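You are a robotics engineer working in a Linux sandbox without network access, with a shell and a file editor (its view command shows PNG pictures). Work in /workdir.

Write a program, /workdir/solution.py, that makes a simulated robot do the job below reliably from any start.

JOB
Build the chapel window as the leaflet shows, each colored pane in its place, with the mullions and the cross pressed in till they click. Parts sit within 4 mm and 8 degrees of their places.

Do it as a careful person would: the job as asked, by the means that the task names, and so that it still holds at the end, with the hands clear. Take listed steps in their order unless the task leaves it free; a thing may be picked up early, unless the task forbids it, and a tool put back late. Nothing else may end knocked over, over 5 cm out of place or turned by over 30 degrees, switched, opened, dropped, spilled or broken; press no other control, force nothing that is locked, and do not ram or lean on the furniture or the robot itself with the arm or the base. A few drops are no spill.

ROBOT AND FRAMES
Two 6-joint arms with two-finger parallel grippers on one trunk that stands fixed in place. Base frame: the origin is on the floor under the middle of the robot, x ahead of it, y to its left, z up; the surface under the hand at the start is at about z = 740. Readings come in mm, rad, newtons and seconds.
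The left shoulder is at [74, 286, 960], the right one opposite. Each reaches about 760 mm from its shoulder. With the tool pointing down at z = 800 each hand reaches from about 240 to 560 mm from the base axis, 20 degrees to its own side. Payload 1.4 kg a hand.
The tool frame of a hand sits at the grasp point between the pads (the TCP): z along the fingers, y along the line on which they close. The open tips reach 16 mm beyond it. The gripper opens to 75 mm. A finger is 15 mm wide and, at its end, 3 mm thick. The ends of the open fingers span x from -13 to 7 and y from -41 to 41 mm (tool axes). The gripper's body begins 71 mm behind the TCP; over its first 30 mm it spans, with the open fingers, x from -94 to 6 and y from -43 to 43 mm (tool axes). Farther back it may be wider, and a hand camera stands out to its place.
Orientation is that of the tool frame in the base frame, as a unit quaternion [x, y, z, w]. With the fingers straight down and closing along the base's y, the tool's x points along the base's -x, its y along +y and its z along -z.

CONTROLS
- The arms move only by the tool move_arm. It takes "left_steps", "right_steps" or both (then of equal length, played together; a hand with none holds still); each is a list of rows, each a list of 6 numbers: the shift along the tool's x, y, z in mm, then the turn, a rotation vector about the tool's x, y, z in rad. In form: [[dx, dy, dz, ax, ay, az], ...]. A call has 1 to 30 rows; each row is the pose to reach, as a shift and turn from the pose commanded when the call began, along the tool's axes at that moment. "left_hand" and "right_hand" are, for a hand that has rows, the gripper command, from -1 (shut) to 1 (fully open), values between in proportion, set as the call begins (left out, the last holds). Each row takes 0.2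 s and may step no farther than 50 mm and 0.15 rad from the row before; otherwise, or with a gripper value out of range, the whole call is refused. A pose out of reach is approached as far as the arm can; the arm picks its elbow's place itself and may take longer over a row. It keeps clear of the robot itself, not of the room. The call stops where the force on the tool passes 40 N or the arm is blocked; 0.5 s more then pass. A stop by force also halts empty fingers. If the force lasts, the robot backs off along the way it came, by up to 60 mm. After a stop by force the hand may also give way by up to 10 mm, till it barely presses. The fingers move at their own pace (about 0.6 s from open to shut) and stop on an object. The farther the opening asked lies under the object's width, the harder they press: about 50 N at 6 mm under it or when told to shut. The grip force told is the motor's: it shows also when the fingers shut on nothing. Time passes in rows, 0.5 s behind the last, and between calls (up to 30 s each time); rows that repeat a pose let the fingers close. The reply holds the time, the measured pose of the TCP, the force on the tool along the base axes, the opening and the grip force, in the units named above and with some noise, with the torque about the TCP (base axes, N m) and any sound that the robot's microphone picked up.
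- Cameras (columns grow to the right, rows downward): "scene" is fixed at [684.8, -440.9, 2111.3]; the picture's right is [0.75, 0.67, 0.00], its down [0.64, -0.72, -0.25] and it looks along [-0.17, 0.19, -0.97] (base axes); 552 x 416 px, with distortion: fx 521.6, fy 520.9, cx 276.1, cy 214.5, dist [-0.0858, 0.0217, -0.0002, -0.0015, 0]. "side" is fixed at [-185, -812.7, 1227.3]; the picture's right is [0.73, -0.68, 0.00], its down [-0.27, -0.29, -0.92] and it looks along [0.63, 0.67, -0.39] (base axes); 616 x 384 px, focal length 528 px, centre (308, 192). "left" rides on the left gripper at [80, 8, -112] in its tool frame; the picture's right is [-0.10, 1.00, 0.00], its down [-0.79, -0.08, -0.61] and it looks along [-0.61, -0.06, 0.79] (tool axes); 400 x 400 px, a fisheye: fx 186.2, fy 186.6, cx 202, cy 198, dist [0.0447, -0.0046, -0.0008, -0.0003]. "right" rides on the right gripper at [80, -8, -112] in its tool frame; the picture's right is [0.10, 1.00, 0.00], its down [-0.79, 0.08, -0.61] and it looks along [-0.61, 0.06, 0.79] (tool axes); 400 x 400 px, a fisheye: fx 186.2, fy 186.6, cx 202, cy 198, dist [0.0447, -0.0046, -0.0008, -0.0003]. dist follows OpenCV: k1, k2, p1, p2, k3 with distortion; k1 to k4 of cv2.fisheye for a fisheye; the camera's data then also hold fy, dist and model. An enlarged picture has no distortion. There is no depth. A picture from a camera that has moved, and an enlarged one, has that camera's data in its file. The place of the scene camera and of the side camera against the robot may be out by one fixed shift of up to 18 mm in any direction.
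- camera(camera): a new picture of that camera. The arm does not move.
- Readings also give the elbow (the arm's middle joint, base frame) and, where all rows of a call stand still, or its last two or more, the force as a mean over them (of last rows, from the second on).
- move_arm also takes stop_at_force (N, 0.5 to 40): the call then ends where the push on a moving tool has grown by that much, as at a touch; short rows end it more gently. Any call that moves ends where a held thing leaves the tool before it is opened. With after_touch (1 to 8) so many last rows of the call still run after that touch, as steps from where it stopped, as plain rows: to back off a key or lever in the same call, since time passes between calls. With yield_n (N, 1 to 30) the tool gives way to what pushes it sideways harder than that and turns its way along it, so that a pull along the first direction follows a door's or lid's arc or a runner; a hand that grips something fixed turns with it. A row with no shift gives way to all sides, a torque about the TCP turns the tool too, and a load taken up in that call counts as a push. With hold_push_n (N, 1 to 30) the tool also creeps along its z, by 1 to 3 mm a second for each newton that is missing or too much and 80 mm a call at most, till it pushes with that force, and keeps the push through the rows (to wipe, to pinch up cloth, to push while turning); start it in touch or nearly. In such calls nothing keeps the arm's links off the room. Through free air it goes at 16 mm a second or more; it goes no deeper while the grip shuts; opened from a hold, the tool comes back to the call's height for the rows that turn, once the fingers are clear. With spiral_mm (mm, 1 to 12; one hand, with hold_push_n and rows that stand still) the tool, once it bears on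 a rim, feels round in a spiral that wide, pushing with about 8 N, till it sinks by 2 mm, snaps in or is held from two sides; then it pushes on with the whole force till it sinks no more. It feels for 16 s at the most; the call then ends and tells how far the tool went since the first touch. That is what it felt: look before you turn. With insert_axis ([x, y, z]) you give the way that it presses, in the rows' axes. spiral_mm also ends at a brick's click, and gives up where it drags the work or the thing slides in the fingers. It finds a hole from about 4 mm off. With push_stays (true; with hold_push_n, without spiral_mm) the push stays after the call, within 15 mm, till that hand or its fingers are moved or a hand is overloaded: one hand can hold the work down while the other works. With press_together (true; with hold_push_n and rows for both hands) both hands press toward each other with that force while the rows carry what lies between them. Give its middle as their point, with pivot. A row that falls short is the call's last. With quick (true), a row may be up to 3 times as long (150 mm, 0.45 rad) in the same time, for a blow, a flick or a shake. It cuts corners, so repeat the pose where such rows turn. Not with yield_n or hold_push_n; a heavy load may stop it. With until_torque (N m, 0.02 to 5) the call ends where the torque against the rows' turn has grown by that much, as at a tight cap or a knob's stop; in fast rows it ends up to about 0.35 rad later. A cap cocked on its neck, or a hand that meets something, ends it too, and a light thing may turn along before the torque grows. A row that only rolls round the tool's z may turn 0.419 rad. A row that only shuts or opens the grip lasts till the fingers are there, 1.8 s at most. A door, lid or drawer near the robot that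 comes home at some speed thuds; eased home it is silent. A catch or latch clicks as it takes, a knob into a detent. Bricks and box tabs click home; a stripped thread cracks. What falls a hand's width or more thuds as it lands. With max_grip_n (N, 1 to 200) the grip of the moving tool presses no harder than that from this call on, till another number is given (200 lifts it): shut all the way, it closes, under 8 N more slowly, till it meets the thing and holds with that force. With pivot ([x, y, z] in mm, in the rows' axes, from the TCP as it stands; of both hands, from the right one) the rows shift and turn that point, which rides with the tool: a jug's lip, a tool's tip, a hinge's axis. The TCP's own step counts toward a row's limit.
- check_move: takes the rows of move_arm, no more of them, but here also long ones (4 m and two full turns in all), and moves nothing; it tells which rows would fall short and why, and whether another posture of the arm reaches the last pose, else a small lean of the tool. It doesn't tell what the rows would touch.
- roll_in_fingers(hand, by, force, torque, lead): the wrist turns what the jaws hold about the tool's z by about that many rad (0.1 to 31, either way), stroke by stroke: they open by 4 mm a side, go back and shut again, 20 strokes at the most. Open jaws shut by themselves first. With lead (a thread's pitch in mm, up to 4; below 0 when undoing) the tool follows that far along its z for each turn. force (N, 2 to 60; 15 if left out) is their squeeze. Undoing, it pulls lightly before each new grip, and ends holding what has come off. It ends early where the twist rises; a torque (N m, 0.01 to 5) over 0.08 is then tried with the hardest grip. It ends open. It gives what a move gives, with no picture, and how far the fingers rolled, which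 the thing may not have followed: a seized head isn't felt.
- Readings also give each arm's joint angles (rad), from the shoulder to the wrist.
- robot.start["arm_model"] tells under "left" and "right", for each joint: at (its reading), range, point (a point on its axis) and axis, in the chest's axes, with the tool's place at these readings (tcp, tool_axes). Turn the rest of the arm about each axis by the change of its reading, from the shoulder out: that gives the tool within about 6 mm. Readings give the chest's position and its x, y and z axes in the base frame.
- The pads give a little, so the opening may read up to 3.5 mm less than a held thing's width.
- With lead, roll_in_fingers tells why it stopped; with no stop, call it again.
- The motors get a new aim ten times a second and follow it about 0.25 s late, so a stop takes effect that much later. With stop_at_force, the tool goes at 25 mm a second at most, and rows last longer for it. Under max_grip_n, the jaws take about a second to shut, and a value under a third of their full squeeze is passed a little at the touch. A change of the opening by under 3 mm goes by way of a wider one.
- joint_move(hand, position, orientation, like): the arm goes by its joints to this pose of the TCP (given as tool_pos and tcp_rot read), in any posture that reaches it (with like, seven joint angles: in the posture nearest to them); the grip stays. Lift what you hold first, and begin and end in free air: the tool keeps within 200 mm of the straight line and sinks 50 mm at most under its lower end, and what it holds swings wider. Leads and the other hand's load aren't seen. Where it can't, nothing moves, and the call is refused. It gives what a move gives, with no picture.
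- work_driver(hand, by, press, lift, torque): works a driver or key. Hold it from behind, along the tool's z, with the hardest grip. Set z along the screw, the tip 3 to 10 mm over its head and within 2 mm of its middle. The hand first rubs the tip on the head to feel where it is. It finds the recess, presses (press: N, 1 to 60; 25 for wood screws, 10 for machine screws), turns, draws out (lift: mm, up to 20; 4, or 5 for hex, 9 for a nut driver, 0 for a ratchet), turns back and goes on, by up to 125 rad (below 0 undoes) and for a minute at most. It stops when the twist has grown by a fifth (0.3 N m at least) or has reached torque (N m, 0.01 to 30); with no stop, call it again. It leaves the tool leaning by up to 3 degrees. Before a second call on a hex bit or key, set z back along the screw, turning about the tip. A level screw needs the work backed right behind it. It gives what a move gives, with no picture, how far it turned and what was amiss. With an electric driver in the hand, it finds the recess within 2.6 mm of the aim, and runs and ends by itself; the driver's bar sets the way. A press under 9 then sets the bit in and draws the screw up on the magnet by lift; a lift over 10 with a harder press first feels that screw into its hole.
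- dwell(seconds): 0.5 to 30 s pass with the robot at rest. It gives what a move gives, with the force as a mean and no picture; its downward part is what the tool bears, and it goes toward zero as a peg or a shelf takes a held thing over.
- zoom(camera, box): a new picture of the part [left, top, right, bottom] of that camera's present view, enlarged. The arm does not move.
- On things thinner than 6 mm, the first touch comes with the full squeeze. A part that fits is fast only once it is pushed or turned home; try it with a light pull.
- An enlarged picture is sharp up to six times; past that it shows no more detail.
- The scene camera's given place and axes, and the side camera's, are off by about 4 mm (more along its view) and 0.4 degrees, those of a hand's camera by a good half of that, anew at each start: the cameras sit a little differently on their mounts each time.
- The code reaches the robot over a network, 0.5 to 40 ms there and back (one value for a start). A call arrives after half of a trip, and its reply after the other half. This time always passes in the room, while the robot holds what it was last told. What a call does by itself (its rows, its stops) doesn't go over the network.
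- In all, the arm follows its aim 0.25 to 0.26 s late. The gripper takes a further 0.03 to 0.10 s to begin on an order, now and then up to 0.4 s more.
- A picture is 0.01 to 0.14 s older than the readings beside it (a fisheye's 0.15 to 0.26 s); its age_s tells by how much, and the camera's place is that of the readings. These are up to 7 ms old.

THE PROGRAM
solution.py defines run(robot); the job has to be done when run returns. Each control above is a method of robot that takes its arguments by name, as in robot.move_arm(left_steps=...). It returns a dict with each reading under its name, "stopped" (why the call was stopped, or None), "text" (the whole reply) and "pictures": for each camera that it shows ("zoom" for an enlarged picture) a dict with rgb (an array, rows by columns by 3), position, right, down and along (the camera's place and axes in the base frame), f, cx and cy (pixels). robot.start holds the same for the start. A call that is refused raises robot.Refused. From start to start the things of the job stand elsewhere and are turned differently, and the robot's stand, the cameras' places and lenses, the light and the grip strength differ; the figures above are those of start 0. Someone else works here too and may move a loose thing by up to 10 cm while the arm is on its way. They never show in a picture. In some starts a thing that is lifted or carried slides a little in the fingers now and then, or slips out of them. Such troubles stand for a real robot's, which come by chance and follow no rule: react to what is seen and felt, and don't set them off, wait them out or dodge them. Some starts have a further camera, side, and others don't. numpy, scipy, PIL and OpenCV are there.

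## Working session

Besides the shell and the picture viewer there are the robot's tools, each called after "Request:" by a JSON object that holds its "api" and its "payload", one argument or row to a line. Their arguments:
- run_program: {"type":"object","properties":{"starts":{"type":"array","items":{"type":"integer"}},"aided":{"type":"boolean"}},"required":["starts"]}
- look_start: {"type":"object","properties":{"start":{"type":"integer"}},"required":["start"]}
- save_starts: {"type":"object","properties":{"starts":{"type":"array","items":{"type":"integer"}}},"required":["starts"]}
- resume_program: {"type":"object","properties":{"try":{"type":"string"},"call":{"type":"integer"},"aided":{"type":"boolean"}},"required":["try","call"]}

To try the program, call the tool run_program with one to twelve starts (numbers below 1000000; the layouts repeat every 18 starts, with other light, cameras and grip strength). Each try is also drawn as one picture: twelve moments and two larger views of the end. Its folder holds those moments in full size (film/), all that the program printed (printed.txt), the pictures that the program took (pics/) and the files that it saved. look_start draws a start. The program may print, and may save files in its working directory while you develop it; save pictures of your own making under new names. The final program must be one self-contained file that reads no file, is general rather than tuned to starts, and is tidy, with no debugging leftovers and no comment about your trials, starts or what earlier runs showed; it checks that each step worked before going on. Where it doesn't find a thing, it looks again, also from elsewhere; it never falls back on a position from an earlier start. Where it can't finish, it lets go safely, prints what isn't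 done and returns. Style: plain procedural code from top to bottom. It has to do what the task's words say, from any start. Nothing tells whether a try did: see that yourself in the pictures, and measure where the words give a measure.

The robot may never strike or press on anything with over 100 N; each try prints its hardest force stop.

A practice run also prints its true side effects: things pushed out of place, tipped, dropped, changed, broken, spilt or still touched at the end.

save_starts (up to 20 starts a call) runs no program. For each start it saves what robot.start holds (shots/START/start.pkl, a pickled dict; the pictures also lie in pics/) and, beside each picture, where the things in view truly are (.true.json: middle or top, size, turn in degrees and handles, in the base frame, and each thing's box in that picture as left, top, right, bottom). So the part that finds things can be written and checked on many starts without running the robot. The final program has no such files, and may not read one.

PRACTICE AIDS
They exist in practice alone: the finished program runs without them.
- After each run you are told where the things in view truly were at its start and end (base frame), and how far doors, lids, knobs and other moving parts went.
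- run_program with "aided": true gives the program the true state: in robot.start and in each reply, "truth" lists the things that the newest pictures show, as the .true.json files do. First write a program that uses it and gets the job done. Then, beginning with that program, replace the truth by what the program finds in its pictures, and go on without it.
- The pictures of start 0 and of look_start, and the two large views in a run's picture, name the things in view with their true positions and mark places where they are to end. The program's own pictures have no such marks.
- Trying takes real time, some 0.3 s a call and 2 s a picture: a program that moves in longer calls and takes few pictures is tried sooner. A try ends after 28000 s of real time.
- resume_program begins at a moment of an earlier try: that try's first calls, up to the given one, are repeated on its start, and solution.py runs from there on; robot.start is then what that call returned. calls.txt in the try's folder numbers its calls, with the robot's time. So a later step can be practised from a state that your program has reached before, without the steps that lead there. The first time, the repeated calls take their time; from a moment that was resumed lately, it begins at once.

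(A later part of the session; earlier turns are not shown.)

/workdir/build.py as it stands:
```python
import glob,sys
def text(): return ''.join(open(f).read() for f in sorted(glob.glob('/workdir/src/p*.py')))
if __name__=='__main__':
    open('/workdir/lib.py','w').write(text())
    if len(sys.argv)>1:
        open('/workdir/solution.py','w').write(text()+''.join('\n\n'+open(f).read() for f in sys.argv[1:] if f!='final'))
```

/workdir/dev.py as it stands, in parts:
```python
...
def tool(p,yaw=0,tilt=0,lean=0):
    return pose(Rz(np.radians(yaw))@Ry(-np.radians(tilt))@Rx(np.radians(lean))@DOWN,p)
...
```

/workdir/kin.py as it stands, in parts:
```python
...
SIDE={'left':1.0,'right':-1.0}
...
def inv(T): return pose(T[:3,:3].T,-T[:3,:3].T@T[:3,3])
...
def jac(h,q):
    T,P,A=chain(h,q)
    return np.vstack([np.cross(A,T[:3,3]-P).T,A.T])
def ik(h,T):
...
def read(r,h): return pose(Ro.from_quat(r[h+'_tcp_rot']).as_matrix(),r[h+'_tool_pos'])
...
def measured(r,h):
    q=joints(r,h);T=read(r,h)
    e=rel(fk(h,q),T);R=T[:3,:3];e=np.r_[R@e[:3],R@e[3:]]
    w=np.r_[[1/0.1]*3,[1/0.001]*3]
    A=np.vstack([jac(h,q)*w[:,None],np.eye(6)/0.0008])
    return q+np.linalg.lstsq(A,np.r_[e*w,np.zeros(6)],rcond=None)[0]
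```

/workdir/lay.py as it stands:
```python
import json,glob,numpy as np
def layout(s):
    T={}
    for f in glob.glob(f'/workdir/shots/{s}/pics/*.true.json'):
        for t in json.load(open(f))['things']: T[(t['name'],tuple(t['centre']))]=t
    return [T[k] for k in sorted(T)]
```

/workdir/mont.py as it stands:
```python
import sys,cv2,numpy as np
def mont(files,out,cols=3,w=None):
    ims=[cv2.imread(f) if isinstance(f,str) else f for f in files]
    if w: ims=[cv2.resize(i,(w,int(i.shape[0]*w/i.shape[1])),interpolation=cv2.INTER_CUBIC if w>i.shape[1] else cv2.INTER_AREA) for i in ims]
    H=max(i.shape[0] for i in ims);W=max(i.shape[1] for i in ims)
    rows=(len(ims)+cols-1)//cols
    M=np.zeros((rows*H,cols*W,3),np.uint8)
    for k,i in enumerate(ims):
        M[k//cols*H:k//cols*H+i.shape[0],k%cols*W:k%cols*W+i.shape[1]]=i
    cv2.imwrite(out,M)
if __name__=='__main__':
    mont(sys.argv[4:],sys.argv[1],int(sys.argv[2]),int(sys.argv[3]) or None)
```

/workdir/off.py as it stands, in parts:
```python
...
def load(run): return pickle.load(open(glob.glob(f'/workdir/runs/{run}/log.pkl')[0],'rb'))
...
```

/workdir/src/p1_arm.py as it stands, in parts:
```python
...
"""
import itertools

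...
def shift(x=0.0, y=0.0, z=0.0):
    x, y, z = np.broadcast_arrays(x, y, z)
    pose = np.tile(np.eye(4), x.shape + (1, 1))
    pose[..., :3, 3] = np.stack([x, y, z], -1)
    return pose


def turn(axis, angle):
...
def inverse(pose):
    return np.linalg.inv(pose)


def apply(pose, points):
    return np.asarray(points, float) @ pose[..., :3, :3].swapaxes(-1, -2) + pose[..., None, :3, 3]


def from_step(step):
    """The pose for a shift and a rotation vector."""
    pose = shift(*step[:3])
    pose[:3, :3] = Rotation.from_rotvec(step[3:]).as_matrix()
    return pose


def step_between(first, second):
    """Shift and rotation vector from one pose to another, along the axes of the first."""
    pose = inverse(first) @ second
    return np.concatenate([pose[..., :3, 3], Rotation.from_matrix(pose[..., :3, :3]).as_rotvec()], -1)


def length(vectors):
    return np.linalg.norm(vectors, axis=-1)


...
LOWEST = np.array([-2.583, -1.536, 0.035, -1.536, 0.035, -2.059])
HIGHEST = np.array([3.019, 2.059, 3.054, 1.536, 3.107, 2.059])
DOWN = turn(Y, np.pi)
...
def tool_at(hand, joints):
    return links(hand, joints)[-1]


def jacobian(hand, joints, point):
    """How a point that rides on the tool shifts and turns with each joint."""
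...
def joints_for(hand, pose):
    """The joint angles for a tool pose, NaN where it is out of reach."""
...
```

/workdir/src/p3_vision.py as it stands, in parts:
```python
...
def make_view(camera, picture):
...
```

View /workdir/v/a.png

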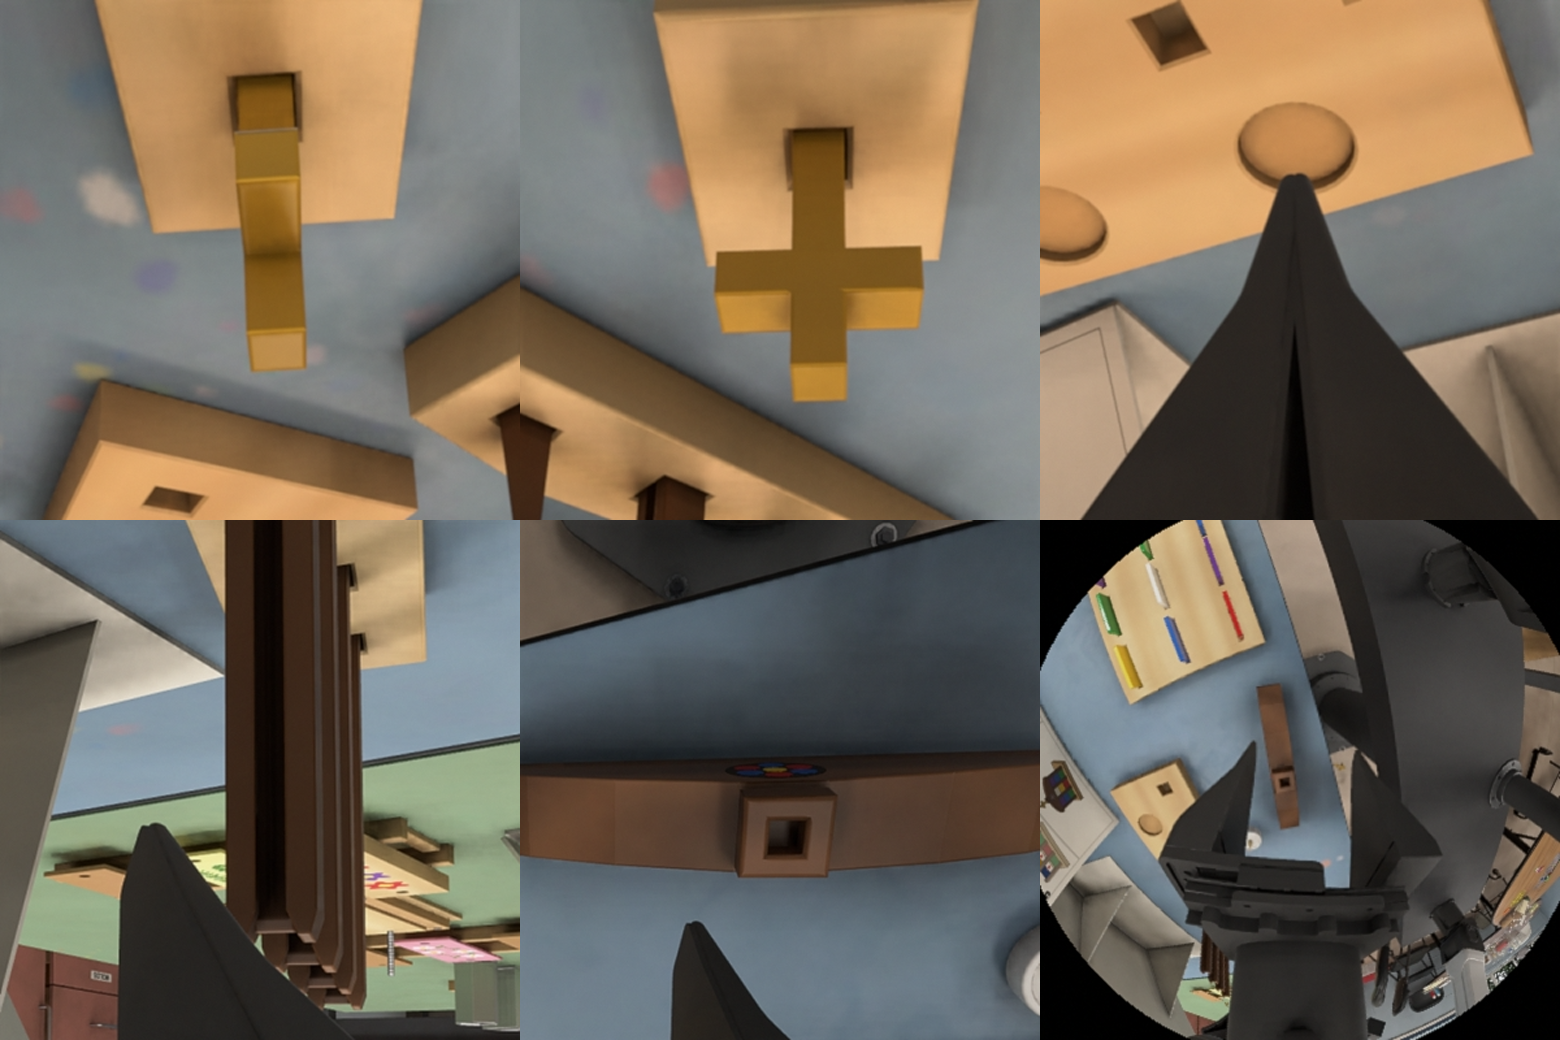

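```bash
cd /workdir; cat runs/012_start0/solution.py | head -70; cat > t12.py <<'E'
exec(open('off.py').read())
for run in ('012_start0','012_start4'):
    L=load(run)['log']
    for h in SIDE:
        A=[];B=[]
        for tag,cmd,r in L:
            if 'left_tool_pos' not in r: continue
            q=kin.measured(r,h);c=kin.ik(h,cmd[h]);J=kin.jac(h,q)
            tau=J.T@np.r_[np.array(r[h+'_ft_force'])/1000,r[h+'_ft_torque']]
            A.append(c-q);B.append(tau)
        A=np.array(A);B=np.array(B)
        print(run,h,len(A))
        for j in range(6):
            p=np.polyfit(A[:,j],B[:,j],1);print('  j%d k=%.1f b=%.3f res=%.3f sdA=%.4f'%(j+1,p[0],p[1],np.std(B[:,j]-np.polyval(p,A[:,j])),A[:,j].std()))
E
python3 t12.py
```

```text
import sys
sys.path.insert(0,'/workdir')
from dev import *
def raw(h,cs):
    P=[fk(h,c) for c in cs]
    r=S['robot'].move_arm(**{h+'_steps':[rel(S['cmd'][h],N).tolist() for N in P]});S['cmd'][h]=P[-1];note(r)
    if r['stopped']: print(r['stopped'])
def run(robot):
    init(robot)
    rng=np.random.default_rng(1);out=[]
    try:
        h='left';goto('right',tool([300,-400,1000],0,10),line=False,n=0)
        T=tool([470,80,960],-10,35);goto(h,T,line=False);q0=ik(h,T)
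        PH=np.array([1,1,-1,-1,1,1])
        for m in ('A','A1','B1.5','B2','C1.3','C1.6'):
            for k in range(12):
                g=q0+rng.uniform(-1,1,6)*0.012
                for it in range(3 if m[0]=='A' else 2):
                    q=Q(h);e=g-q;s=np.sign(e)*(abs(e)>0.0007);c0=ik(h,S['cmd'][h])
                    if m[0]=='A':
                        n=4 if m=='A' else 1
                        a=q+BIAS+0.8*s*DEAD;b=g+BIAS+s*DEAD
                        cs=[(c0+a)/2,a]+[a+(b-a)*f for f in np.linspace(0,1,n+1)[1:]]+[b]
                    elif m[0]=='B':
                        A=np.linspace(float(m[1:]),0.8,12)
                        cs=[g+BIAS]
                        for i,a in enumerate(A): cs+=[g+BIAS+PH*DEAD*a*(-1)**i*np.array([1,.7,1,.7,1,1])]
                        cs+=[g+BIAS]
                    else:
                        A=np.linspace(float(m[1:]),0.8,8)
                        cs=[g+BIAS]
                        for i,a in enumerate(A): cs+=[g+BIAS+PH*DEAD*a*(-1)**i]*2+[g+BIAS]
                        cs+=[g+BIAS]
                    try: raw(h,cs)
                    except robot.Refused as x: print(m,'refused',x);break
                    out.append((m,k,it,g,q,Q(h),cs[-1]))
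        pickle.dump(out,open('out.pkl','wb'))
    finally: done()
012_start0 left 172
  j1 k=-35.9 b=-0.007 res=0.249 sdA=0.0042
  j2 k=-5.1 b=0.331 res=0.681 sdA=0.0177
  j3 k=-88.9 b=-0.325 res=0.666 sdA=0.0118
  j4 k=1.6 b=0.156 res=0.875 sdA=0.0148
  j5 k=-4.8 b=0.002 res=0.101 sdA=0.0117
  j6 k=-2.6 b=-0.003 res=0.064 sdA=0.0079
012_start0 right 172
  j1 k=-14.6 b=0.009 res=0.141 sdA=0.0009
  j2 k=21.6 b=0.106 res=0.131 sdA=0.0048
  j3 k=-95.3 b=-0.794 res=0.175 sdA=0.0043
  j4 k=39.6 b=-0.210 res=0.153 sdA=0.0057
  j5 k=-0.3 b=0.019 res=0.092 sdA=0.0051
  j6 k=-2.7 b=0.012 res=0.030 sdA=0.0043
012_start4 left 172
  j1 k=-31.7 b=0.062 res=0.269 sdA=0.0049
  j2 k=-2.2 b=0.060 res=0.664 sdA=0.0180
  j3 k=-86.4 b=-0.139 res=0.633 sdA=0.0125
  j4 k=11.5 b=-0.190 res=0.870 sdA=0.0158
  j5 k=-4.0 b=-0.027 res=0.113 sdA=0.0098
  j6 k=-5.5 b=0.020 res=0.067 sdA=0.0083
012_start4 right 172
  j1 k=5.8 b=0.018 res=0.134 sdA=0.0008
  j2 k=17.6 b=0.059 res=0.144 sdA=0.0043
  j3 k=-119.4 b=0.356 res=0.241 sdA=0.0030
  j4 k=42.0 b=0.369 res=0.181 sdA=0.0049
  j5 k=-4.3 b=-0.016 res=0.087 sdA=0.0031
  j6 k=-2.2 b=0.003 res=0.031 sdA=0.0026
```

```bash
cd /workdir; cat > t12.py <<'E'
exec(open('off.py').read())
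for run in ('012_start0','012_start4'):
    L=load(run)['log'][8:]
    h='left'
    A=[];B=[];W=[]
    for tag,cmd,r in L:
        q=kin.measured(r,h);c=kin.ik(h,cmd[h]);J=kin.jac(h,q)
        w=np.r_[np.array(r[h+'_ft_force'])/1000,r[h+'_ft_torque']]
        A.append(np.r_[c-q,1]);B.append(J.T@w);W.append(w*[1000,1000,1000,1,1,1])
    A=np.array(A);B=np.array(B);W=np.array(W)
    K=np.linalg.lstsq(A,B,rcond=None)[0];print(run);print(K.T.round(1),(B-A@K).std(0))
    K=np.linalg.lstsq(A,W,rcond=None)[0];print(K.T.round(1),(W-A@K).std(0))
    print('expected');print((-np.linalg.inv(J.T)@np.diag([80,80,80,10,10,10])*np.array([1000,1000,1000,1,1,1])[:,None]).round(1))
E
python3 t12.py
```

```text
012_start0
[[-39.3  -2.8   6.9  -0.5   2.1  -1.6   0. ]
 [ 16.9 -10.6 -50.2   0.3  -2.2  -3.9  -0.1]
 [ 25.   22.9 -81.5  -3.   -4.8  -6.9  -0.2]
 [ 13.9  26.2 -49.2  -5.5  -3.2  -3.7  -0.1]
 [ 14.    1.9  -1.   -0.2  -4.3   1.8  -0. ]
 [ -4.5  -2.    2.9   0.9   0.1  -4.3   0. ]] [0.225 0.332 0.551 0.354 0.079 0.037]
[[   0.9 -108.6  144.3    9.2   11.8   20.1    0.4]
 [  96.5   65.5  -94.5   -2.7   -5.4    1.5   -0.4]
 [ -39.4   24.7  113.3  -10.8    5.5   11.9    0.2]
 [   0.2    0.1    0.3   -2.4   -3.1    2.4    0. ]
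 [  -1.     0.3    0.1   -3.8    2.1   -0.2    0. ]
 [  -0.1   -0.     0.    -0.2   -2.4   -3.4    0. ]] [1.191 0.883 0.777 0.025 0.029 0.021]
expected
[[  98.9 -267.4  368.1  -10.5    6.8   10.5]
 [ 168.8  165.5 -234.    12.1   11.6   18. ]
 [   0.    29.2  278.   -38.4   -0.     0. ]
 [ -27.2  -33.9   56.5   -7.5   -9.1    1.9]
 [  16.   -58.2  110.8  -15.4    5.3   -1.1]
 [ -10.9   -9.8   16.1   -2.7   -6.2   -9.7]]
012_start4
[[-33.3  -4.4   7.4   0.7   1.8  -1.1   0. ]
 [  1.2 -10.4 -48.   -1.4  -6.1   6.3   0. ]
 [  3.   23.8 -79.2  -4.5  -4.7   5.3   0.1]
 [  2.1  26.9 -48.4  -5.9  -1.4   2.1   0.1]
 [ 12.    2.5  -1.5  -0.4  -4.    1.4  -0. ]
 [ -3.1  -2.1   3.    1.   -0.1  -4.9  -0. ]] [0.232 0.291 0.478 0.305 0.08  0.034]
[[  28.2 -109.8  142.     7.9    1.1    4.8   -0.2]
 [  64.3   70.   -94.5   -5.9    1.6    8.9    0.1]
 [  -3.2   23.5  108.1   -6.7   13.6  -12.6   -0. ]
 [   0.1   -0.    -0.    -2.2   -3.2    2.3    0. ]
 [  -0.3    0.1    0.1   -3.8    1.9   -0.7   -0. ]
 [   0.1    0.1   -0.    -0.    -2.5   -3.8    0. ]] [1.042 0.796 0.686 0.025 0.028 0.021]
expected
[[  99.2 -268.   368.5  -10.4    6.9   10.5]
 [ 168.3  166.8 -235.7   12.2   11.7   17.8]
 [  -0.    25.6  282.7  -38.5   -0.    -0. ]
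 [ -27.1  -34.    56.9   -7.5   -9.     2. ]
 [  16.   -58.4  111.6  -15.5    5.3   -1.2]
 [ -11.2  -10.1   16.5   -2.7   -6.4   -9.7]]
```

```bash
cd /workdir
sed -i 's/^import itertools$/import itertools\nfrom types import SimpleNamespace/' src/p1_arm.py
cat > src/p4_move.py <<'E'


# ---------------------------------------------------------------- moving the arms

LAG = np.array([7.0, 27.5, 18.5, 22.0, 16.3, 12.7]) / 1000
SAG = np.array([0.0, -4.0, -3.0, 0.0, 0.0, 0.0]) / 1000
PLAY = np.array([4.5, 1.6, 0.0, 0.0, 3.0, 2.3]) / 1000
STIFFNESS = np.array([80, 80, 80, 10, 10, 10]) * 1000.0
JOINT_CHOICES = np.array(list(itertools.product((0, 1), repeat=6)))
arms = {}


class Trouble(Exception):
    """A step did not work out."""


def read_joints(reply, hand):
    """The joint angles as read, sharpened by the finer reading of the tool's place."""
    joints = np.delete(reply[hand + "_joint angles"], 2)
    place = tool_at(hand, joints)[:3, 3]
    slopes = jacobian(hand, joints, place)[:3]
    return joints + slopes.T @ np.linalg.solve(slopes @ slopes.T + 125 ** 2 * np.eye(3), reply[hand + "_tool_pos"] - place)


def make_arm(robot, hand):
    joints = read_joints(robot.start, hand)
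    camera = make_view(hand, robot.start["pictures"][hand])["pose"]
    return SimpleNamespace(robot=robot, hand=hand, aim=joints, adrift=True, link=joints, offset=np.zeros(6),
                           lag=LAG.copy(), sag=SAG.copy(), mount=inverse(tool_at(hand, joints)) @ camera,
                           held=None, grip=None, heard=[])


def follow_arm(arm):
    """Put the model of the hand, and what it holds, where the arm truly is."""
    arm.joints = arm.link + arm.offset
    arm.tool = tool_at(arm.hand, arm.joints)
    for part, side in (("palm", 0), ("finger+", 1), ("finger-", -1)):
        things[f"{arm.hand} {part}"] = {"shape": part, "pose": arm.tool @ shift(y=side * arm.opening / 2),
                                        "base": arm.hand}
    if arm.held:
        things[arm.held]["pose"] = arm.tool @ arm.grip


def note(reply):
    for hand, arm in arms.items():
        arm.read = read_joints(reply, hand)
        arm.link = np.clip(arm.link, arm.read - PLAY, arm.read + PLAY)
        arm.opening, arm.force = reply[hand + "_opening"], np.array(reply[hand + "_ft_force"])
        arm.heard.append(str(reply.get("heard", "")))
        follow_arm(arm)
    return reply


def effort(hand, path):
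    """How many rows of move_arm each leg of a path of joint angles takes."""
    poses = tool_at(hand, path)
    steps = step_between(poses[:-1], poses[1:])
    return np.maximum(length(steps[:, :3]) / 40, length(steps[:, 3:]) / 0.09)


def send(arm, aims, **options):
    """Command one set of joint angles after another."""
    aims = np.vstack([arm.aim, np.clip(aims, LOWEST, HIGHEST)])
    aims = np.vstack([np.linspace(a, b, int(rows) + 2)[1:] for a, b, rows in zip(aims, aims[1:], effort(arm.hand, aims))])
    for first in range(0, len(aims), 30):
        rows = step_between(tool_at(arm.hand, arm.aim), tool_at(arm.hand, aims[first:first + 30]))
        reply = note(arm.robot.move_arm(**{arm.hand + "_steps": rows.tolist()}, **options))
        arm.aim = aims[first:first + 30][-1]
        if reply["stopped"] or any("out of reach" in key for key in reply):
            arm.aim, arm.adrift = arm.read, True
            raise Trouble(f"the {arm.hand} arm stopped: {reply['stopped'] or 'out of reach'}")


def resync(arm):
    """After a stop the commanded pose is unknown: set it anew, in free air."""
    if arm.adrift:
        pose = tool_at(arm.hand, arm.read)
        note(arm.robot.joint_move(hand=arm.hand, position=pose[:3, 3].tolist(),
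                                  orientation=Rotation.from_matrix(pose[:3, :3]).as_quat().tolist(),
                                  like=np.insert(arm.read, 2, 0).tolist()))
        arm.aim, arm.adrift = joints_for(arm.hand, pose), False


def bearing(arm, push=0.0):
    """What the soft joints must be told beyond their angles, to bear what is held and push it down."""
    if not arm.held:
        return arm.sag
    thing = things[arm.held]
    lift = WEIGHTS.get(thing["shape"], 0.0) - push
    return arm.sag + jacobian(arm.hand, arm.joints, thing["pose"][:3, 3])[2] * lift / STIFFNESS


def drive(arm, path, push=0.0, learn=False):
    """Go along true joint angles, leading each joint by the friction that holds it back."""
    if np.isnan(path).any():
        raise Trouble(f"the {arm.hand} arm does not reach")
    place, way, aims = arm.link, np.zeros(6), []
    for goal in np.array(path) - arm.offset:
        moves = abs(goal - place) > 0.0005
        way, place = np.where(moves, np.sign(goal - place), way), np.where(moves, goal, place)
        aims.append(np.where(way, place + way * (arm.lag + PLAY), arm.read))
    first_way = np.sign(aims[0] - arm.read)
    rest = np.where(way, place + way * PLAY, arm.read)
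    take_up = arm.read + 0.8 * first_way * arm.lag
    send(arm, np.array([take_up, *aims, aims[-1], aims[-1], rest]) + bearing(arm, push))
    if learn:
        short = np.clip(rest - arm.read, -0.008, 0.008) * abs(way)
        arm.lag = np.clip(arm.lag + 0.25 * short * way, 0.6 * LAG, 1.6 * LAG)
        arm.sag = arm.sag + 0.25 * short


def eased(hand, corners, pace=1.0):
    """Joint angles along a path with corners, starting and ending gently."""
    fine = np.vstack([np.linspace(a, b, 8, endpoint=False) for a, b in zip(corners, corners[1:])] + [corners[-1]])
    done = np.r_[0, np.cumsum(effort(hand, fine) + 1e-9)]
    parts = np.linspace(0, np.pi, int(1.6 * done[-1] / pace) + 5)[1:]
    return np.stack([np.interp(done[-1] * (1 - np.cos(parts)) / 2, done, column) for column in fine.T], -1)


def slide(arm, goal, pace=0.4):
    """Take the tool to a pose in a straight line."""
    step = step_between(arm.tool, goal)
    corners = joints_for(arm.hand, np.array([arm.tool @ from_step(step * part) for part in np.linspace(0, 1, 7)]))
    if np.isnan(corners).any():
        raise Trouble(f"the {arm.hand} arm does not reach")
    drive(arm, eased(arm.hand, corners, pace))


def settle(arm, goal, tip, within, turn_within=0.012):
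    """Nudge a few joints at a time till a point of the tool (tip, in its frame) is where the goal puts it."""
    scale = np.repeat([1 / within, 1 / turn_within], 3) * [1, 1, 0.5, 1, 1, 1]
    for _ in range(8):
        here, there = apply(arm.tool, [tip])[0], apply(goal, [tip])[0]
        miss = np.r_[there - here, Rotation.from_matrix(goal[:3, :3] @ arm.tool[:3, :3].T).as_rotvec()] * scale
        if max(length(miss[:3]), length(miss[3:])) < 1:
            return
        slopes = (jacobian(arm.hand, arm.joints, here) * scale[:, None]) * JOINT_CHOICES[1:, None]
        nudges = np.linalg.pinv(slopes) @ miss
        left = length(miss - np.einsum("kij,kj->ki", slopes, nudges)) ** 2 + (slopes ** 2).sum((1, 2)) * 0.0012 ** 2
        drive(arm, arm.joints + np.linspace(0, 1, 4)[1:, None] * nudges[left.argmin()], learn=True)


def set_fingers(arm, opening):
    send(arm, [arm.aim] * 5, **{arm.hand + "_hand": float(np.clip(opening / 37.5 - 1, -1, 1))})
E
cat >> src/p2_shapes.py <<'E'
WEIGHTS = {"gable": 1.5, "mullion": 0.2, "light": 0.15}
E
cat > e1.py <<'E'
def run(robot):
    np.set_printoptions(precision=2,suppress=True,linewidth=200)
    for hand in SIDE: arms[hand]=make_arm(robot,hand)
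    note(robot.start)
    rng=np.random.default_rng(1)
    for arm in arms.values():
        resync(arm)
        drive(arm,eased(arm.hand,[arm.joints,np.array([-1.25,0,1.3,1.2,1.57,0])]))
    arm=arms['left'];tip=[0,0,100]
    global drive0
    for k in range(5):
        T=shift(rng.uniform(400,520),rng.uniform(0,300),rng.uniform(950,1000))@turn(Z,rng.uniform(-.6,.6))@turn(Y,-rng.uniform(.2,.7))@DOWN
        drive(arm,eased(arm.hand,[arm.joints,joints_for(arm.hand,T)]))
        print('arrive',(joints_for(arm.hand,T)-arm.joints)*1000)
        for m in range(4):
            G=shift(*rng.normal(size=3)*2)@T
            n=len(arm.heard);settle(arm,G,tip,0.6)
            print('  settle',len(arm.heard)-n,apply(arm.tool,[tip])[0]-apply(G,[tip])[0],step_between(G,arm.tool)[3:]*1000)
        for dz in (-3,-6,-9,-12):
            H=shift(z=dz)@G;q=joints_for(arm.hand,H)
            drive(arm,np.linspace(arm.joints,q,4)[1:]);print('  down',apply(arm.tool,[tip])[0]-apply(H,[tip])[0],(q-arm.joints)*1000)
        H=shift(z=-50)@G;slide(arm,H);print('  slide',apply(arm.tool,[tip])[0]-apply(H,[tip])[0],(joints_for(arm.hand,H)-arm.joints)*1000)
        print('lag',arm.lag*1000,'sag',arm.sag*1000)
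    for j in range(6):
        out=[]
        for d in (1,1,1,2,2,3,-1,-1,-2,-2,-3,1,-1):
            q0=arm.joints.copy();e=np.eye(6)[j]*d/1000
            drive(arm,q0+np.linspace(0,1,4)[1:,None]*e);out.append((arm.joints-q0)[j]*1000)
        print('stairs',j,np.array(out).round(1))
E
python3 build.py e1.py
```

```text
(no output)
```

Request:
{"api": "run_program", "payload": {
  "starts": [0,4],
  "aided": true
}}

```text
start 0: the program crashed; ended at 95 s after 42 calls; force stops 0; side effects: none; picture: runs/013_start0/film.png
truly, at the start (base frame, mm): window plinth middle [483.0, -50.0, 752.0], turned -91.0 degrees; flameless tea light middle [377.0, -8.0, 758.0], turned 123.0 degrees; flameless tea light middle [332.0, 138.0, 758.0], turned -82.0 degrees; green pane middle [354.0, -466.0, 766.0], turned -89.0 degrees; red pane middle [280.0, -317.0, 766.0], turned -89.0 degrees; green pane middle [422.0, -389.0, 766.0], turned -89.0 degrees; blue pane middle [284.0, -467.0, 766.0], turned -89.0 degrees; yellow pane middle [420.0, -314.0, 766.0], turned -89.0 degrees; blue pane middle [350.0, -316.0, 766.0], turned -89.0 degrees; purple pane middle [424.0, -464.0, 766.0], turned -89.0 degrees; white pane middle [352.0, -391.0, 766.0], turned -89.0 degrees; purple pane middle [282.0, -392.0, 766.0], turned -89.0 degrees; window gable middle [287.0, -115.0, 775.0], turned 79.0 degrees; grooved mullion middle [592.0, 304.0, 820.0], turned -107.0 degrees; grooved mullion middle [575.0, 250.0, 820.0], turned -107.0 degrees; grooved mullion middle [558.0, 197.0, 820.0], turned -107.0 degrees
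truly, at the end (base frame, mm): window plinth middle [483.0, -50.0, 752.0], turned -91.0 degrees; flameless tea light middle [377.0, -8.0, 758.0], turned 123.0 degrees; flameless tea light middle [332.0, 138.0, 758.0], turned -82.0 degrees; green pane middle [354.0, -466.0, 766.0], turned -89.0 degrees; red pane middle [280.0, -317.0, 766.0], turned -89.0 degrees; green pane middle [422.0, -389.0, 766.0], turned -89.0 degrees; blue pane middle [284.0, -467.0, 766.0], turned -89.0 degrees; yellow pane middle [420.0, -314.0, 766.0], turned -89.0 degrees; blue pane middle [350.0, -316.0, 766.0], turned -89.0 degrees; purple pane middle [424.0, -464.0, 766.0], turned -89.0 degrees; white pane middle [352.0, -391.0, 766.0], turned -89.0 degrees; purple pane middle [282.0, -392.0, 766.0], turned -89.0 degrees; window gable middle [287.0, -115.0, 775.0], turned 79.0 degrees; grooved mullion middle [592.0, 304.0, 820.0], turned -107.0 degrees; grooved mullion middle [575.0, 250.0, 820.0], turned -107.0 degrees; grooved mullion middle [558.0, 197.0, 820.0], turned -107.0 degrees
6 -0.61]
lag [ 7.71 26.22 18.5  22.19 19.12 12.81] sag [-0.5  -4.75 -3.    2.37  0.94 -1.31]
arrive [ 1.43  2.01  2.47 -3.24  2.04 -1.19]
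  settle 3 [-0.43 -0.17  0.29] [-3.86 -6.68  2.25]
  settle 4 [-0.19  0.51  0.13] [ 4.01  9.48 -1.42]
  settle 2 [-0.41 -0.31  0.22] [ 3.8  -0.55  0.45]
  settle 2 [-0.03 -0.22  0.  ] [ 5.98  8.05 -0.56]
  down [ 1.22 -0.19  0.71] [ 1.72 -3.92  9.13 -3.5   1.26  0.88]
  down [ 0.78 -0.25 -0.2 ] [ 0.86 -6.23  9.7  -4.48  0.82  0.88]
  down [ 0.77 -0.22  0.03] [ 0.86 -7.33 12.52 -6.85  0.74  0.88]
  down [ 0.69 -0.1  -0.59] [ 0.86 -0.45 -1.84  3.86  0.54  0.88]
  slide [-0.63 -0.14 -1.43] [-0.99 -4.63  2.64 -2.48 -0.22 -1.98]
lag [ 7.71 28.32 18.31 23.2  23.09 11.06] sag [-0.5  -3.79 -3.19  0.38  0.18  0.07]
  r = _umath_linalg.det(a, signature=signature)
Traceback (most recent call last):
  File "solution.py", line 742, in run
    drive(arm,eased(arm.hand,[arm.joints,joints_for(arm.hand,T)]))
              ~~~~~^^^^^^^^^^^^^^^^^^^^^^^^^^^^^^^^^^^^^^^^^^^^^^
  File "solution.py", line 698, in eased
    done = np.r_[0, np.cumsum(effort(hand, fine) + 1e-9)]
                              ~~~~~~^^^^^^^^^^^^
  File "solution.py", line 640, in effort
    steps = step_between(poses[:-1], poses[1:])
  File "solution.py", line 56, in step_between
    return np.concatenate([pose[..., :3, 3], Rotation.from_matrix(pose[..., :3, :3]).as_rotvec()], -1)
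                                             ~~~~~~~~~~~~~~~~~~~~^^^^^^^^^^^^^^^^^^^
  File "scipy/spatial/transform/_rotation.pyx", line 1159, in scipy.spatial.transform._rotation.Rotation.from_matrix
numpy.linalg.LinAlgError: SVD did not converge

start 4: the program crashed; ended at 100 s after 45 calls; force stops 0; side effects: none; picture: runs/013_start4/film.png
truly, at the start (base frame, mm): window plinth middle [478.0, -26.0, 752.0], turned -91.0 degrees; flameless tea light middle [441.0, 302.0, 758.0], turned 136.0 degrees; flameless tea light middle [455.0, 159.0, 758.0], turned 121.0 degrees; green pane middle [363.0, -372.0, 766.0], turned -97.0 degrees; red pane middle [312.0, -215.0, 766.0], turned -97.0 degrees; green pane middle [442.0, -306.0, 766.0], turned -97.0 degrees; blue pane middle [294.0, -364.0, 766.0], turned -97.0 degrees; yellow pane middle [451.0, -231.0, 766.0], turned -97.0 degrees; blue pane middle [381.0, -223.0, 766.0], turned -97.0 degrees; purple pane middle [433.0, -380.0, 766.0], turned -97.0 degrees; white pane middle [372.0, -298.0, 766.0], turned -97.0 degrees; purple pane middle [303.0, -289.0, 766.0], turned -97.0 degrees; window gable middle [266.0, -7.0, 775.0], turned 87.0 degrees; grooved mullion middle [538.0, 365.0, 820.0], turned -86.0 degrees; grooved mullion middle [542.0, 309.0, 820.0], turned -86.0 degrees; grooved mullion middle [546.0, 253.0, 820.0], turned -86.0 degrees
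truly, at the end (base frame, mm): window plinth middle [478.0, -26.0, 752.0], turned -91.0 degrees; flameless tea light middle [441.0, 302.0, 758.0], turned 136.0 degrees; flameless tea light middle [455.0, 159.0, 758.0], turned 121.0 degrees; green pane middle [363.0, -372.0, 766.0], turned -97.0 degrees; red pane middle [312.0, -215.0, 766.0], turned -97.0 degrees; green pane middle [442.0, -306.0, 766.0], turned -97.0 degrees; blue pane middle [294.0, -364.0, 766.0], turned -97.0 degrees; yellow pane middle [451.0, -231.0, 766.0], turned -97.0 degrees; blue pane middle [381.0, -223.0, 766.0], turned -97.0 degrees; purple pane middle [433.0, -380.0, 766.0], turned -97.0 degrees; white pane middle [372.0, -298.0, 766.0], turned -97.0 degrees; purple pane middle [303.0, -289.0, 766.0], turned -97.0 degrees; window gable middle [266.0, -7.0, 775.0], turned 87.0 degrees; grooved mullion middle [538.0, 365.0, 820.0], turned -86.0 degrees; grooved mullion middle [542.0, 309.0, 820.0], turned -86.0 degrees; grooved mullion middle [546.0, 253.0, 820.0], turned -86.0 degrees
  -0.13]
lag [ 8.71 29.12 19.43 22.48 19.49 13.84] sag [ 1.71 -3.1  -2.84 -0.04  0.22 -0.85]
arrive [-1.29  3.24 -4.06  4.84 -5.06 -3.32]
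  settle 7 [ 0.03 -0.3  -0.48] [-5.97  0.13  1.3 ]
  settle 3 [-0.01  0.03  0.15] [-1.44 -1.15 -2.48]
  settle 3 [-0.13  0.22  0.08] [-5.95 -6.98 -0.47]
  settle 3 [-0.24  0.04  0.47] [-0.81  1.57 -1.94]
  down [-1.    1.59 -0.52] [ 0.33  3.84 -8.15  1.5  -2.11  2.34]
  down [-1.    1.44 -0.87] [ 0.33  1.53 -5.47 -0.45 -2.11 -2.12]
  down [-2.26  0.5  -1.23] [ 0.33 -0.53 -2.26 -4.04  3.9   2.3 ]
  down [-1.55  0.86  0.64] [ 0.33  0.16  3.34 -8.34  1.07 -0.1 ]
  slide [-1.47  1.37 -2.86] [ 0.33 -3.   -5.26  0.86 -0.7  -0.1 ]
lag [11.15 32.52 19.85 22.8  20.38 17.2 ] sag [-0.64 -4.54 -4.14  1.12 -0.14 -1.61]
  r = _umath_linalg.det(a, signature=signature)
Traceback (most recent call last):
  File "solution.py", line 742, in run
    drive(arm,eased(arm.hand,[arm.joints,joints_for(arm.hand,T)]))
              ~~~~~^^^^^^^^^^^^^^^^^^^^^^^^^^^^^^^^^^^^^^^^^^^^^^
  File "solution.py", line 698, in eased
    done = np.r_[0, np.cumsum(effort(hand, fine) + 1e-9)]
                              ~~~~~~^^^^^^^^^^^^
  File "solution.py", line 640, in effort
    steps = step_between(poses[:-1], poses[1:])
  File "solution.py", line 56, in step_between
    return np.concatenate([pose[..., :3, 3], Rotation.from_matrix(pose[..., :3, :3]).as_rotvec()], -1)
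                                             ~~~~~~~~~~~~~~~~~~~~^^^^^^^^^^^^^^^^^^^
  File "scipy/spatial/transform/_rotation.pyx", line 1159, in scipy.spatial.transform._rotation.Rotation.from_matrix
numpy.linalg.LinAlgError: SVD did not converge
```

```bash
cd /workdir; cat > e1.py <<'E'
def run(robot):
    import pickle
    for hand in SIDE: arms[hand]=make_arm(robot,hand)
    note(robot.start)
    for arm in arms.values():
        resync(arm)
        drive(arm,eased(arm.hand,[arm.joints,np.array([-1.25,0,1.3,1.2,1.57,0])]))
    arm=arms['left'];out=[]
    T=shift(470,100,960)@turn(Y,-.5)@DOWN
    drive(arm,eased(arm.hand,[arm.joints,joints_for(arm.hand,T)]))
    for j in range(5):
        q0=arm.read.copy();A=LAG[j]+0.014
        for a in np.r_[np.arange(LAG[j]*.5,A,.0015),A/2,0,-np.arange(0,A,.002),-A/2,0]:
            c=q0+SAG+np.eye(6)[j]*a
            send(arm,[c]);out.append((j,c,arm.read.copy()))
        for k in range(3):
            note(robot.dwell(seconds=3));out.append((j,c,arm.read.copy()))
    pickle.dump(out,open('out.pkl','wb'))
E
python3 build.py e1.py
```

```text
(no output)
```

Request:
{"api": "run_program", "payload": {
  "starts": [4],
  "aided": true
}}

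```text
start 4: the program ran to its end; ended at 210 s after 205 calls; force stops 0; side effects: none; picture: runs/014_start4/film.png
truly, at the start (base frame, mm): window plinth middle [478.0, -26.0, 752.0], turned -91.0 degrees; flameless tea light middle [441.0, 302.0, 758.0], turned 136.0 degrees; flameless tea light middle [455.0, 159.0, 758.0], turned 121.0 degrees; green pane middle [363.0, -372.0, 766.0], turned -97.0 degrees; red pane middle [312.0, -215.0, 766.0], turned -97.0 degrees; green pane middle [442.0, -306.0, 766.0], turned -97.0 degrees; blue pane middle [294.0, -364.0, 766.0], turned -97.0 degrees; yellow pane middle [451.0, -231.0, 766.0], turned -97.0 degrees; blue pane middle [381.0, -223.0, 766.0], turned -97.0 degrees; purple pane middle [433.0, -380.0, 766.0], turned -97.0 degrees; white pane middle [372.0, -298.0, 766.0], turned -97.0 degrees; purple pane middle [303.0, -289.0, 766.0], turned -97.0 degrees; window gable middle [266.0, -7.0, 775.0], turned 87.0 degrees; grooved mullion middle [538.0, 365.0, 820.0], turned -86.0 degrees; grooved mullion middle [542.0, 309.0, 820.0], turned -86.0 degrees; grooved mullion middle [546.0, 253.0, 820.0], turned -86.0 degrees
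truly, at the end (base frame, mm): window plinth middle [478.0, -26.0, 752.0], turned -91.0 degrees; flameless tea light middle [441.0, 302.0, 758.0], turned 136.0 degrees; flameless tea light middle [455.0, 159.0, 758.0], turned 121.0 degrees; green pane middle [363.0, -372.0, 766.0], turned -97.0 degrees; red pane middle [312.0, -215.0, 766.0], turned -97.0 degrees; green pane middle [442.0, -306.0, 766.0], turned -97.0 degrees; blue pane middle [294.0, -364.0, 766.0], turned -97.0 degrees; yellow pane middle [451.0, -231.0, 766.0], turned -97.0 degrees; blue pane middle [381.0, -223.0, 766.0], turned -97.0 degrees; purple pane middle [433.0, -380.0, 766.0], turned -97.0 degrees; white pane middle [372.0, -298.0, 766.0], turned -97.0 degrees; purple pane middle [303.0, -289.0, 766.0], turned -97.0 degrees; window gable middle [266.0, -7.0, 775.0], turned 87.0 degrees; grooved mullion middle [538.0, 365.0, 820.0], turned -86.0 degrees; grooved mullion middle [542.0, 309.0, 820.0], turned -86.0 degrees; grooved mullion middle [546.0, 253.0, 820.0], turned -86.0 degrees
```

```bash
cd /workdir; python3 -c "
import pickle,numpy as np
o=pickle.load(open('runs/014_start4/out.pkl','rb'))
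for j in range(5):
    r=[(c,q) for k,c,q in o if k==j];q0=r[0][1]
    print('J',j+1,' '.join('%.0f:%.1f'%((c-q0)[j]*1e3,(q-q0)[j]*1e3) for c,q in r))
    print('   others',np.ptp([q for c,q in r],axis=0).round(4)*1e3)
"
```

```text
J 1 4:0.0 6:0.3 7:0.7 9:0.7 10:1.1 12:1.4 13:2.2 15:3.9 16:4.3 18:5.9 19:6.8 21:7.6 11:7.5 1:2.7 1:2.5 -1:2.3 -3:2.0 -5:1.3 -7:-0.3 -9:-2.6 -11:-4.4 -13:-5.8 -15:-7.5 -17:-9.2 -19:-10.4 -10:-10.1 1:-5.1 1:-5.0 1:-4.6 1:-4.4
   others [18.   1.5  2.6  2.6  0.7  2.1]
J 2 9:0.0 11:0.2 12:0.5 14:0.5 15:0.6 17:0.1 18:0.1 20:0.3 21:0.3 23:0.6 24:0.3 26:11.0 27:11.1 29:11.1 30:11.0 32:11.0 33:11.2 35:20.7 36:20.9 16:19.9 -5:19.5 -5:19.4 -7:19.2 -9:18.9 -11:18.7 -13:18.5 -15:18.4 -17:18.2 -19:17.9 -21:17.7 -23:17.5 -25:7.3 -27:7.1 -29:7.3 -31:7.4 -33:7.1 -35:-0.7 -37:-0.9 -39:-1.0 -41:-1.4 -43:-2.3 -45:-15.0 -25:-15.2 -5:-13.9 -5:-13.7 -5:-13.5 -5:-13.1
   others [ 2.7 36.   6.6  3.6  0.7  2. ]
J 3 6:0.0 8:0.1 9:0.1 11:0.1 12:1.1 14:1.3 15:1.4 17:1.7 18:1.8 20:1.9 21:4.3 23:5.4 24:5.5 26:10.4 27:10.4 29:10.7 13:10.5 -3:10.4 -3:9.2 -5:8.9 -7:8.9 -9:8.7 -11:3.9 -13:3.7 -15:3.2 -17:1.2 -19:-0.0 -21:-7.9 -23:-8.1 -25:-8.4 -27:-8.5 -29:-17.8 -31:-17.9 -33:-19.1 -35:-19.4 -19:-19.2 -3:-18.9 -3:-17.7 -3:-18.0 -3:-17.7
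   others [ 3.   1.1 30.   1.9  0.6  0.2]
J 4 11:0.0 12:0.0 14:0.2 15:0.2 17:0.2 18:2.8 20:2.8 21:3.0 23:3.0 24:3.0 26:4.4 27:4.4 29:12.2 30:20.8 32:20.7 33:20.7 35:20.7 18:19.3 -0:19.2 -0:18.9 -2:18.9 -4:19.5 -6:18.7 -8:19.3 -10:19.3 -12:19.1 -14:15.7 -16:14.3 -18:14.3 -20:14.0 -22:12.2 -24:12.0 -26:5.5 -28:5.4 -30:-1.6 -32:-1.6 -34:-1.8 -18:-1.5 -0:-1.3 -0:-0.2 -0:-0.3 -0:-0.1
   others [ 2.9  1.3  4.3 22.6  0.6  2.2]
J 5 6:0.0 7:0.0 9:0.0 10:0.2 12:0.2 13:-0.4 15:-0.2 16:2.1 18:3.9 19:4.0 21:4.1 22:4.1 24:5.1 25:5.2 27:5.2 13:5.0 -2:3.8 -2:3.8 -4:3.5 -6:4.1 -8:4.1 -10:4.2 -12:4.2 -14:-2.1 -16:-2.3 -18:-2.3 -20:-2.2 -22:-2.1 -24:-5.1 -26:-5.1 -28:-8.9 -30:-9.7 -32:-13.9 -17:-11.9 -2:-10.3 -2:-10.2 -2:-10.2 -2:-10.2
   others [ 3.2  1.2  5.5  1.3 19.1  2.1]
```

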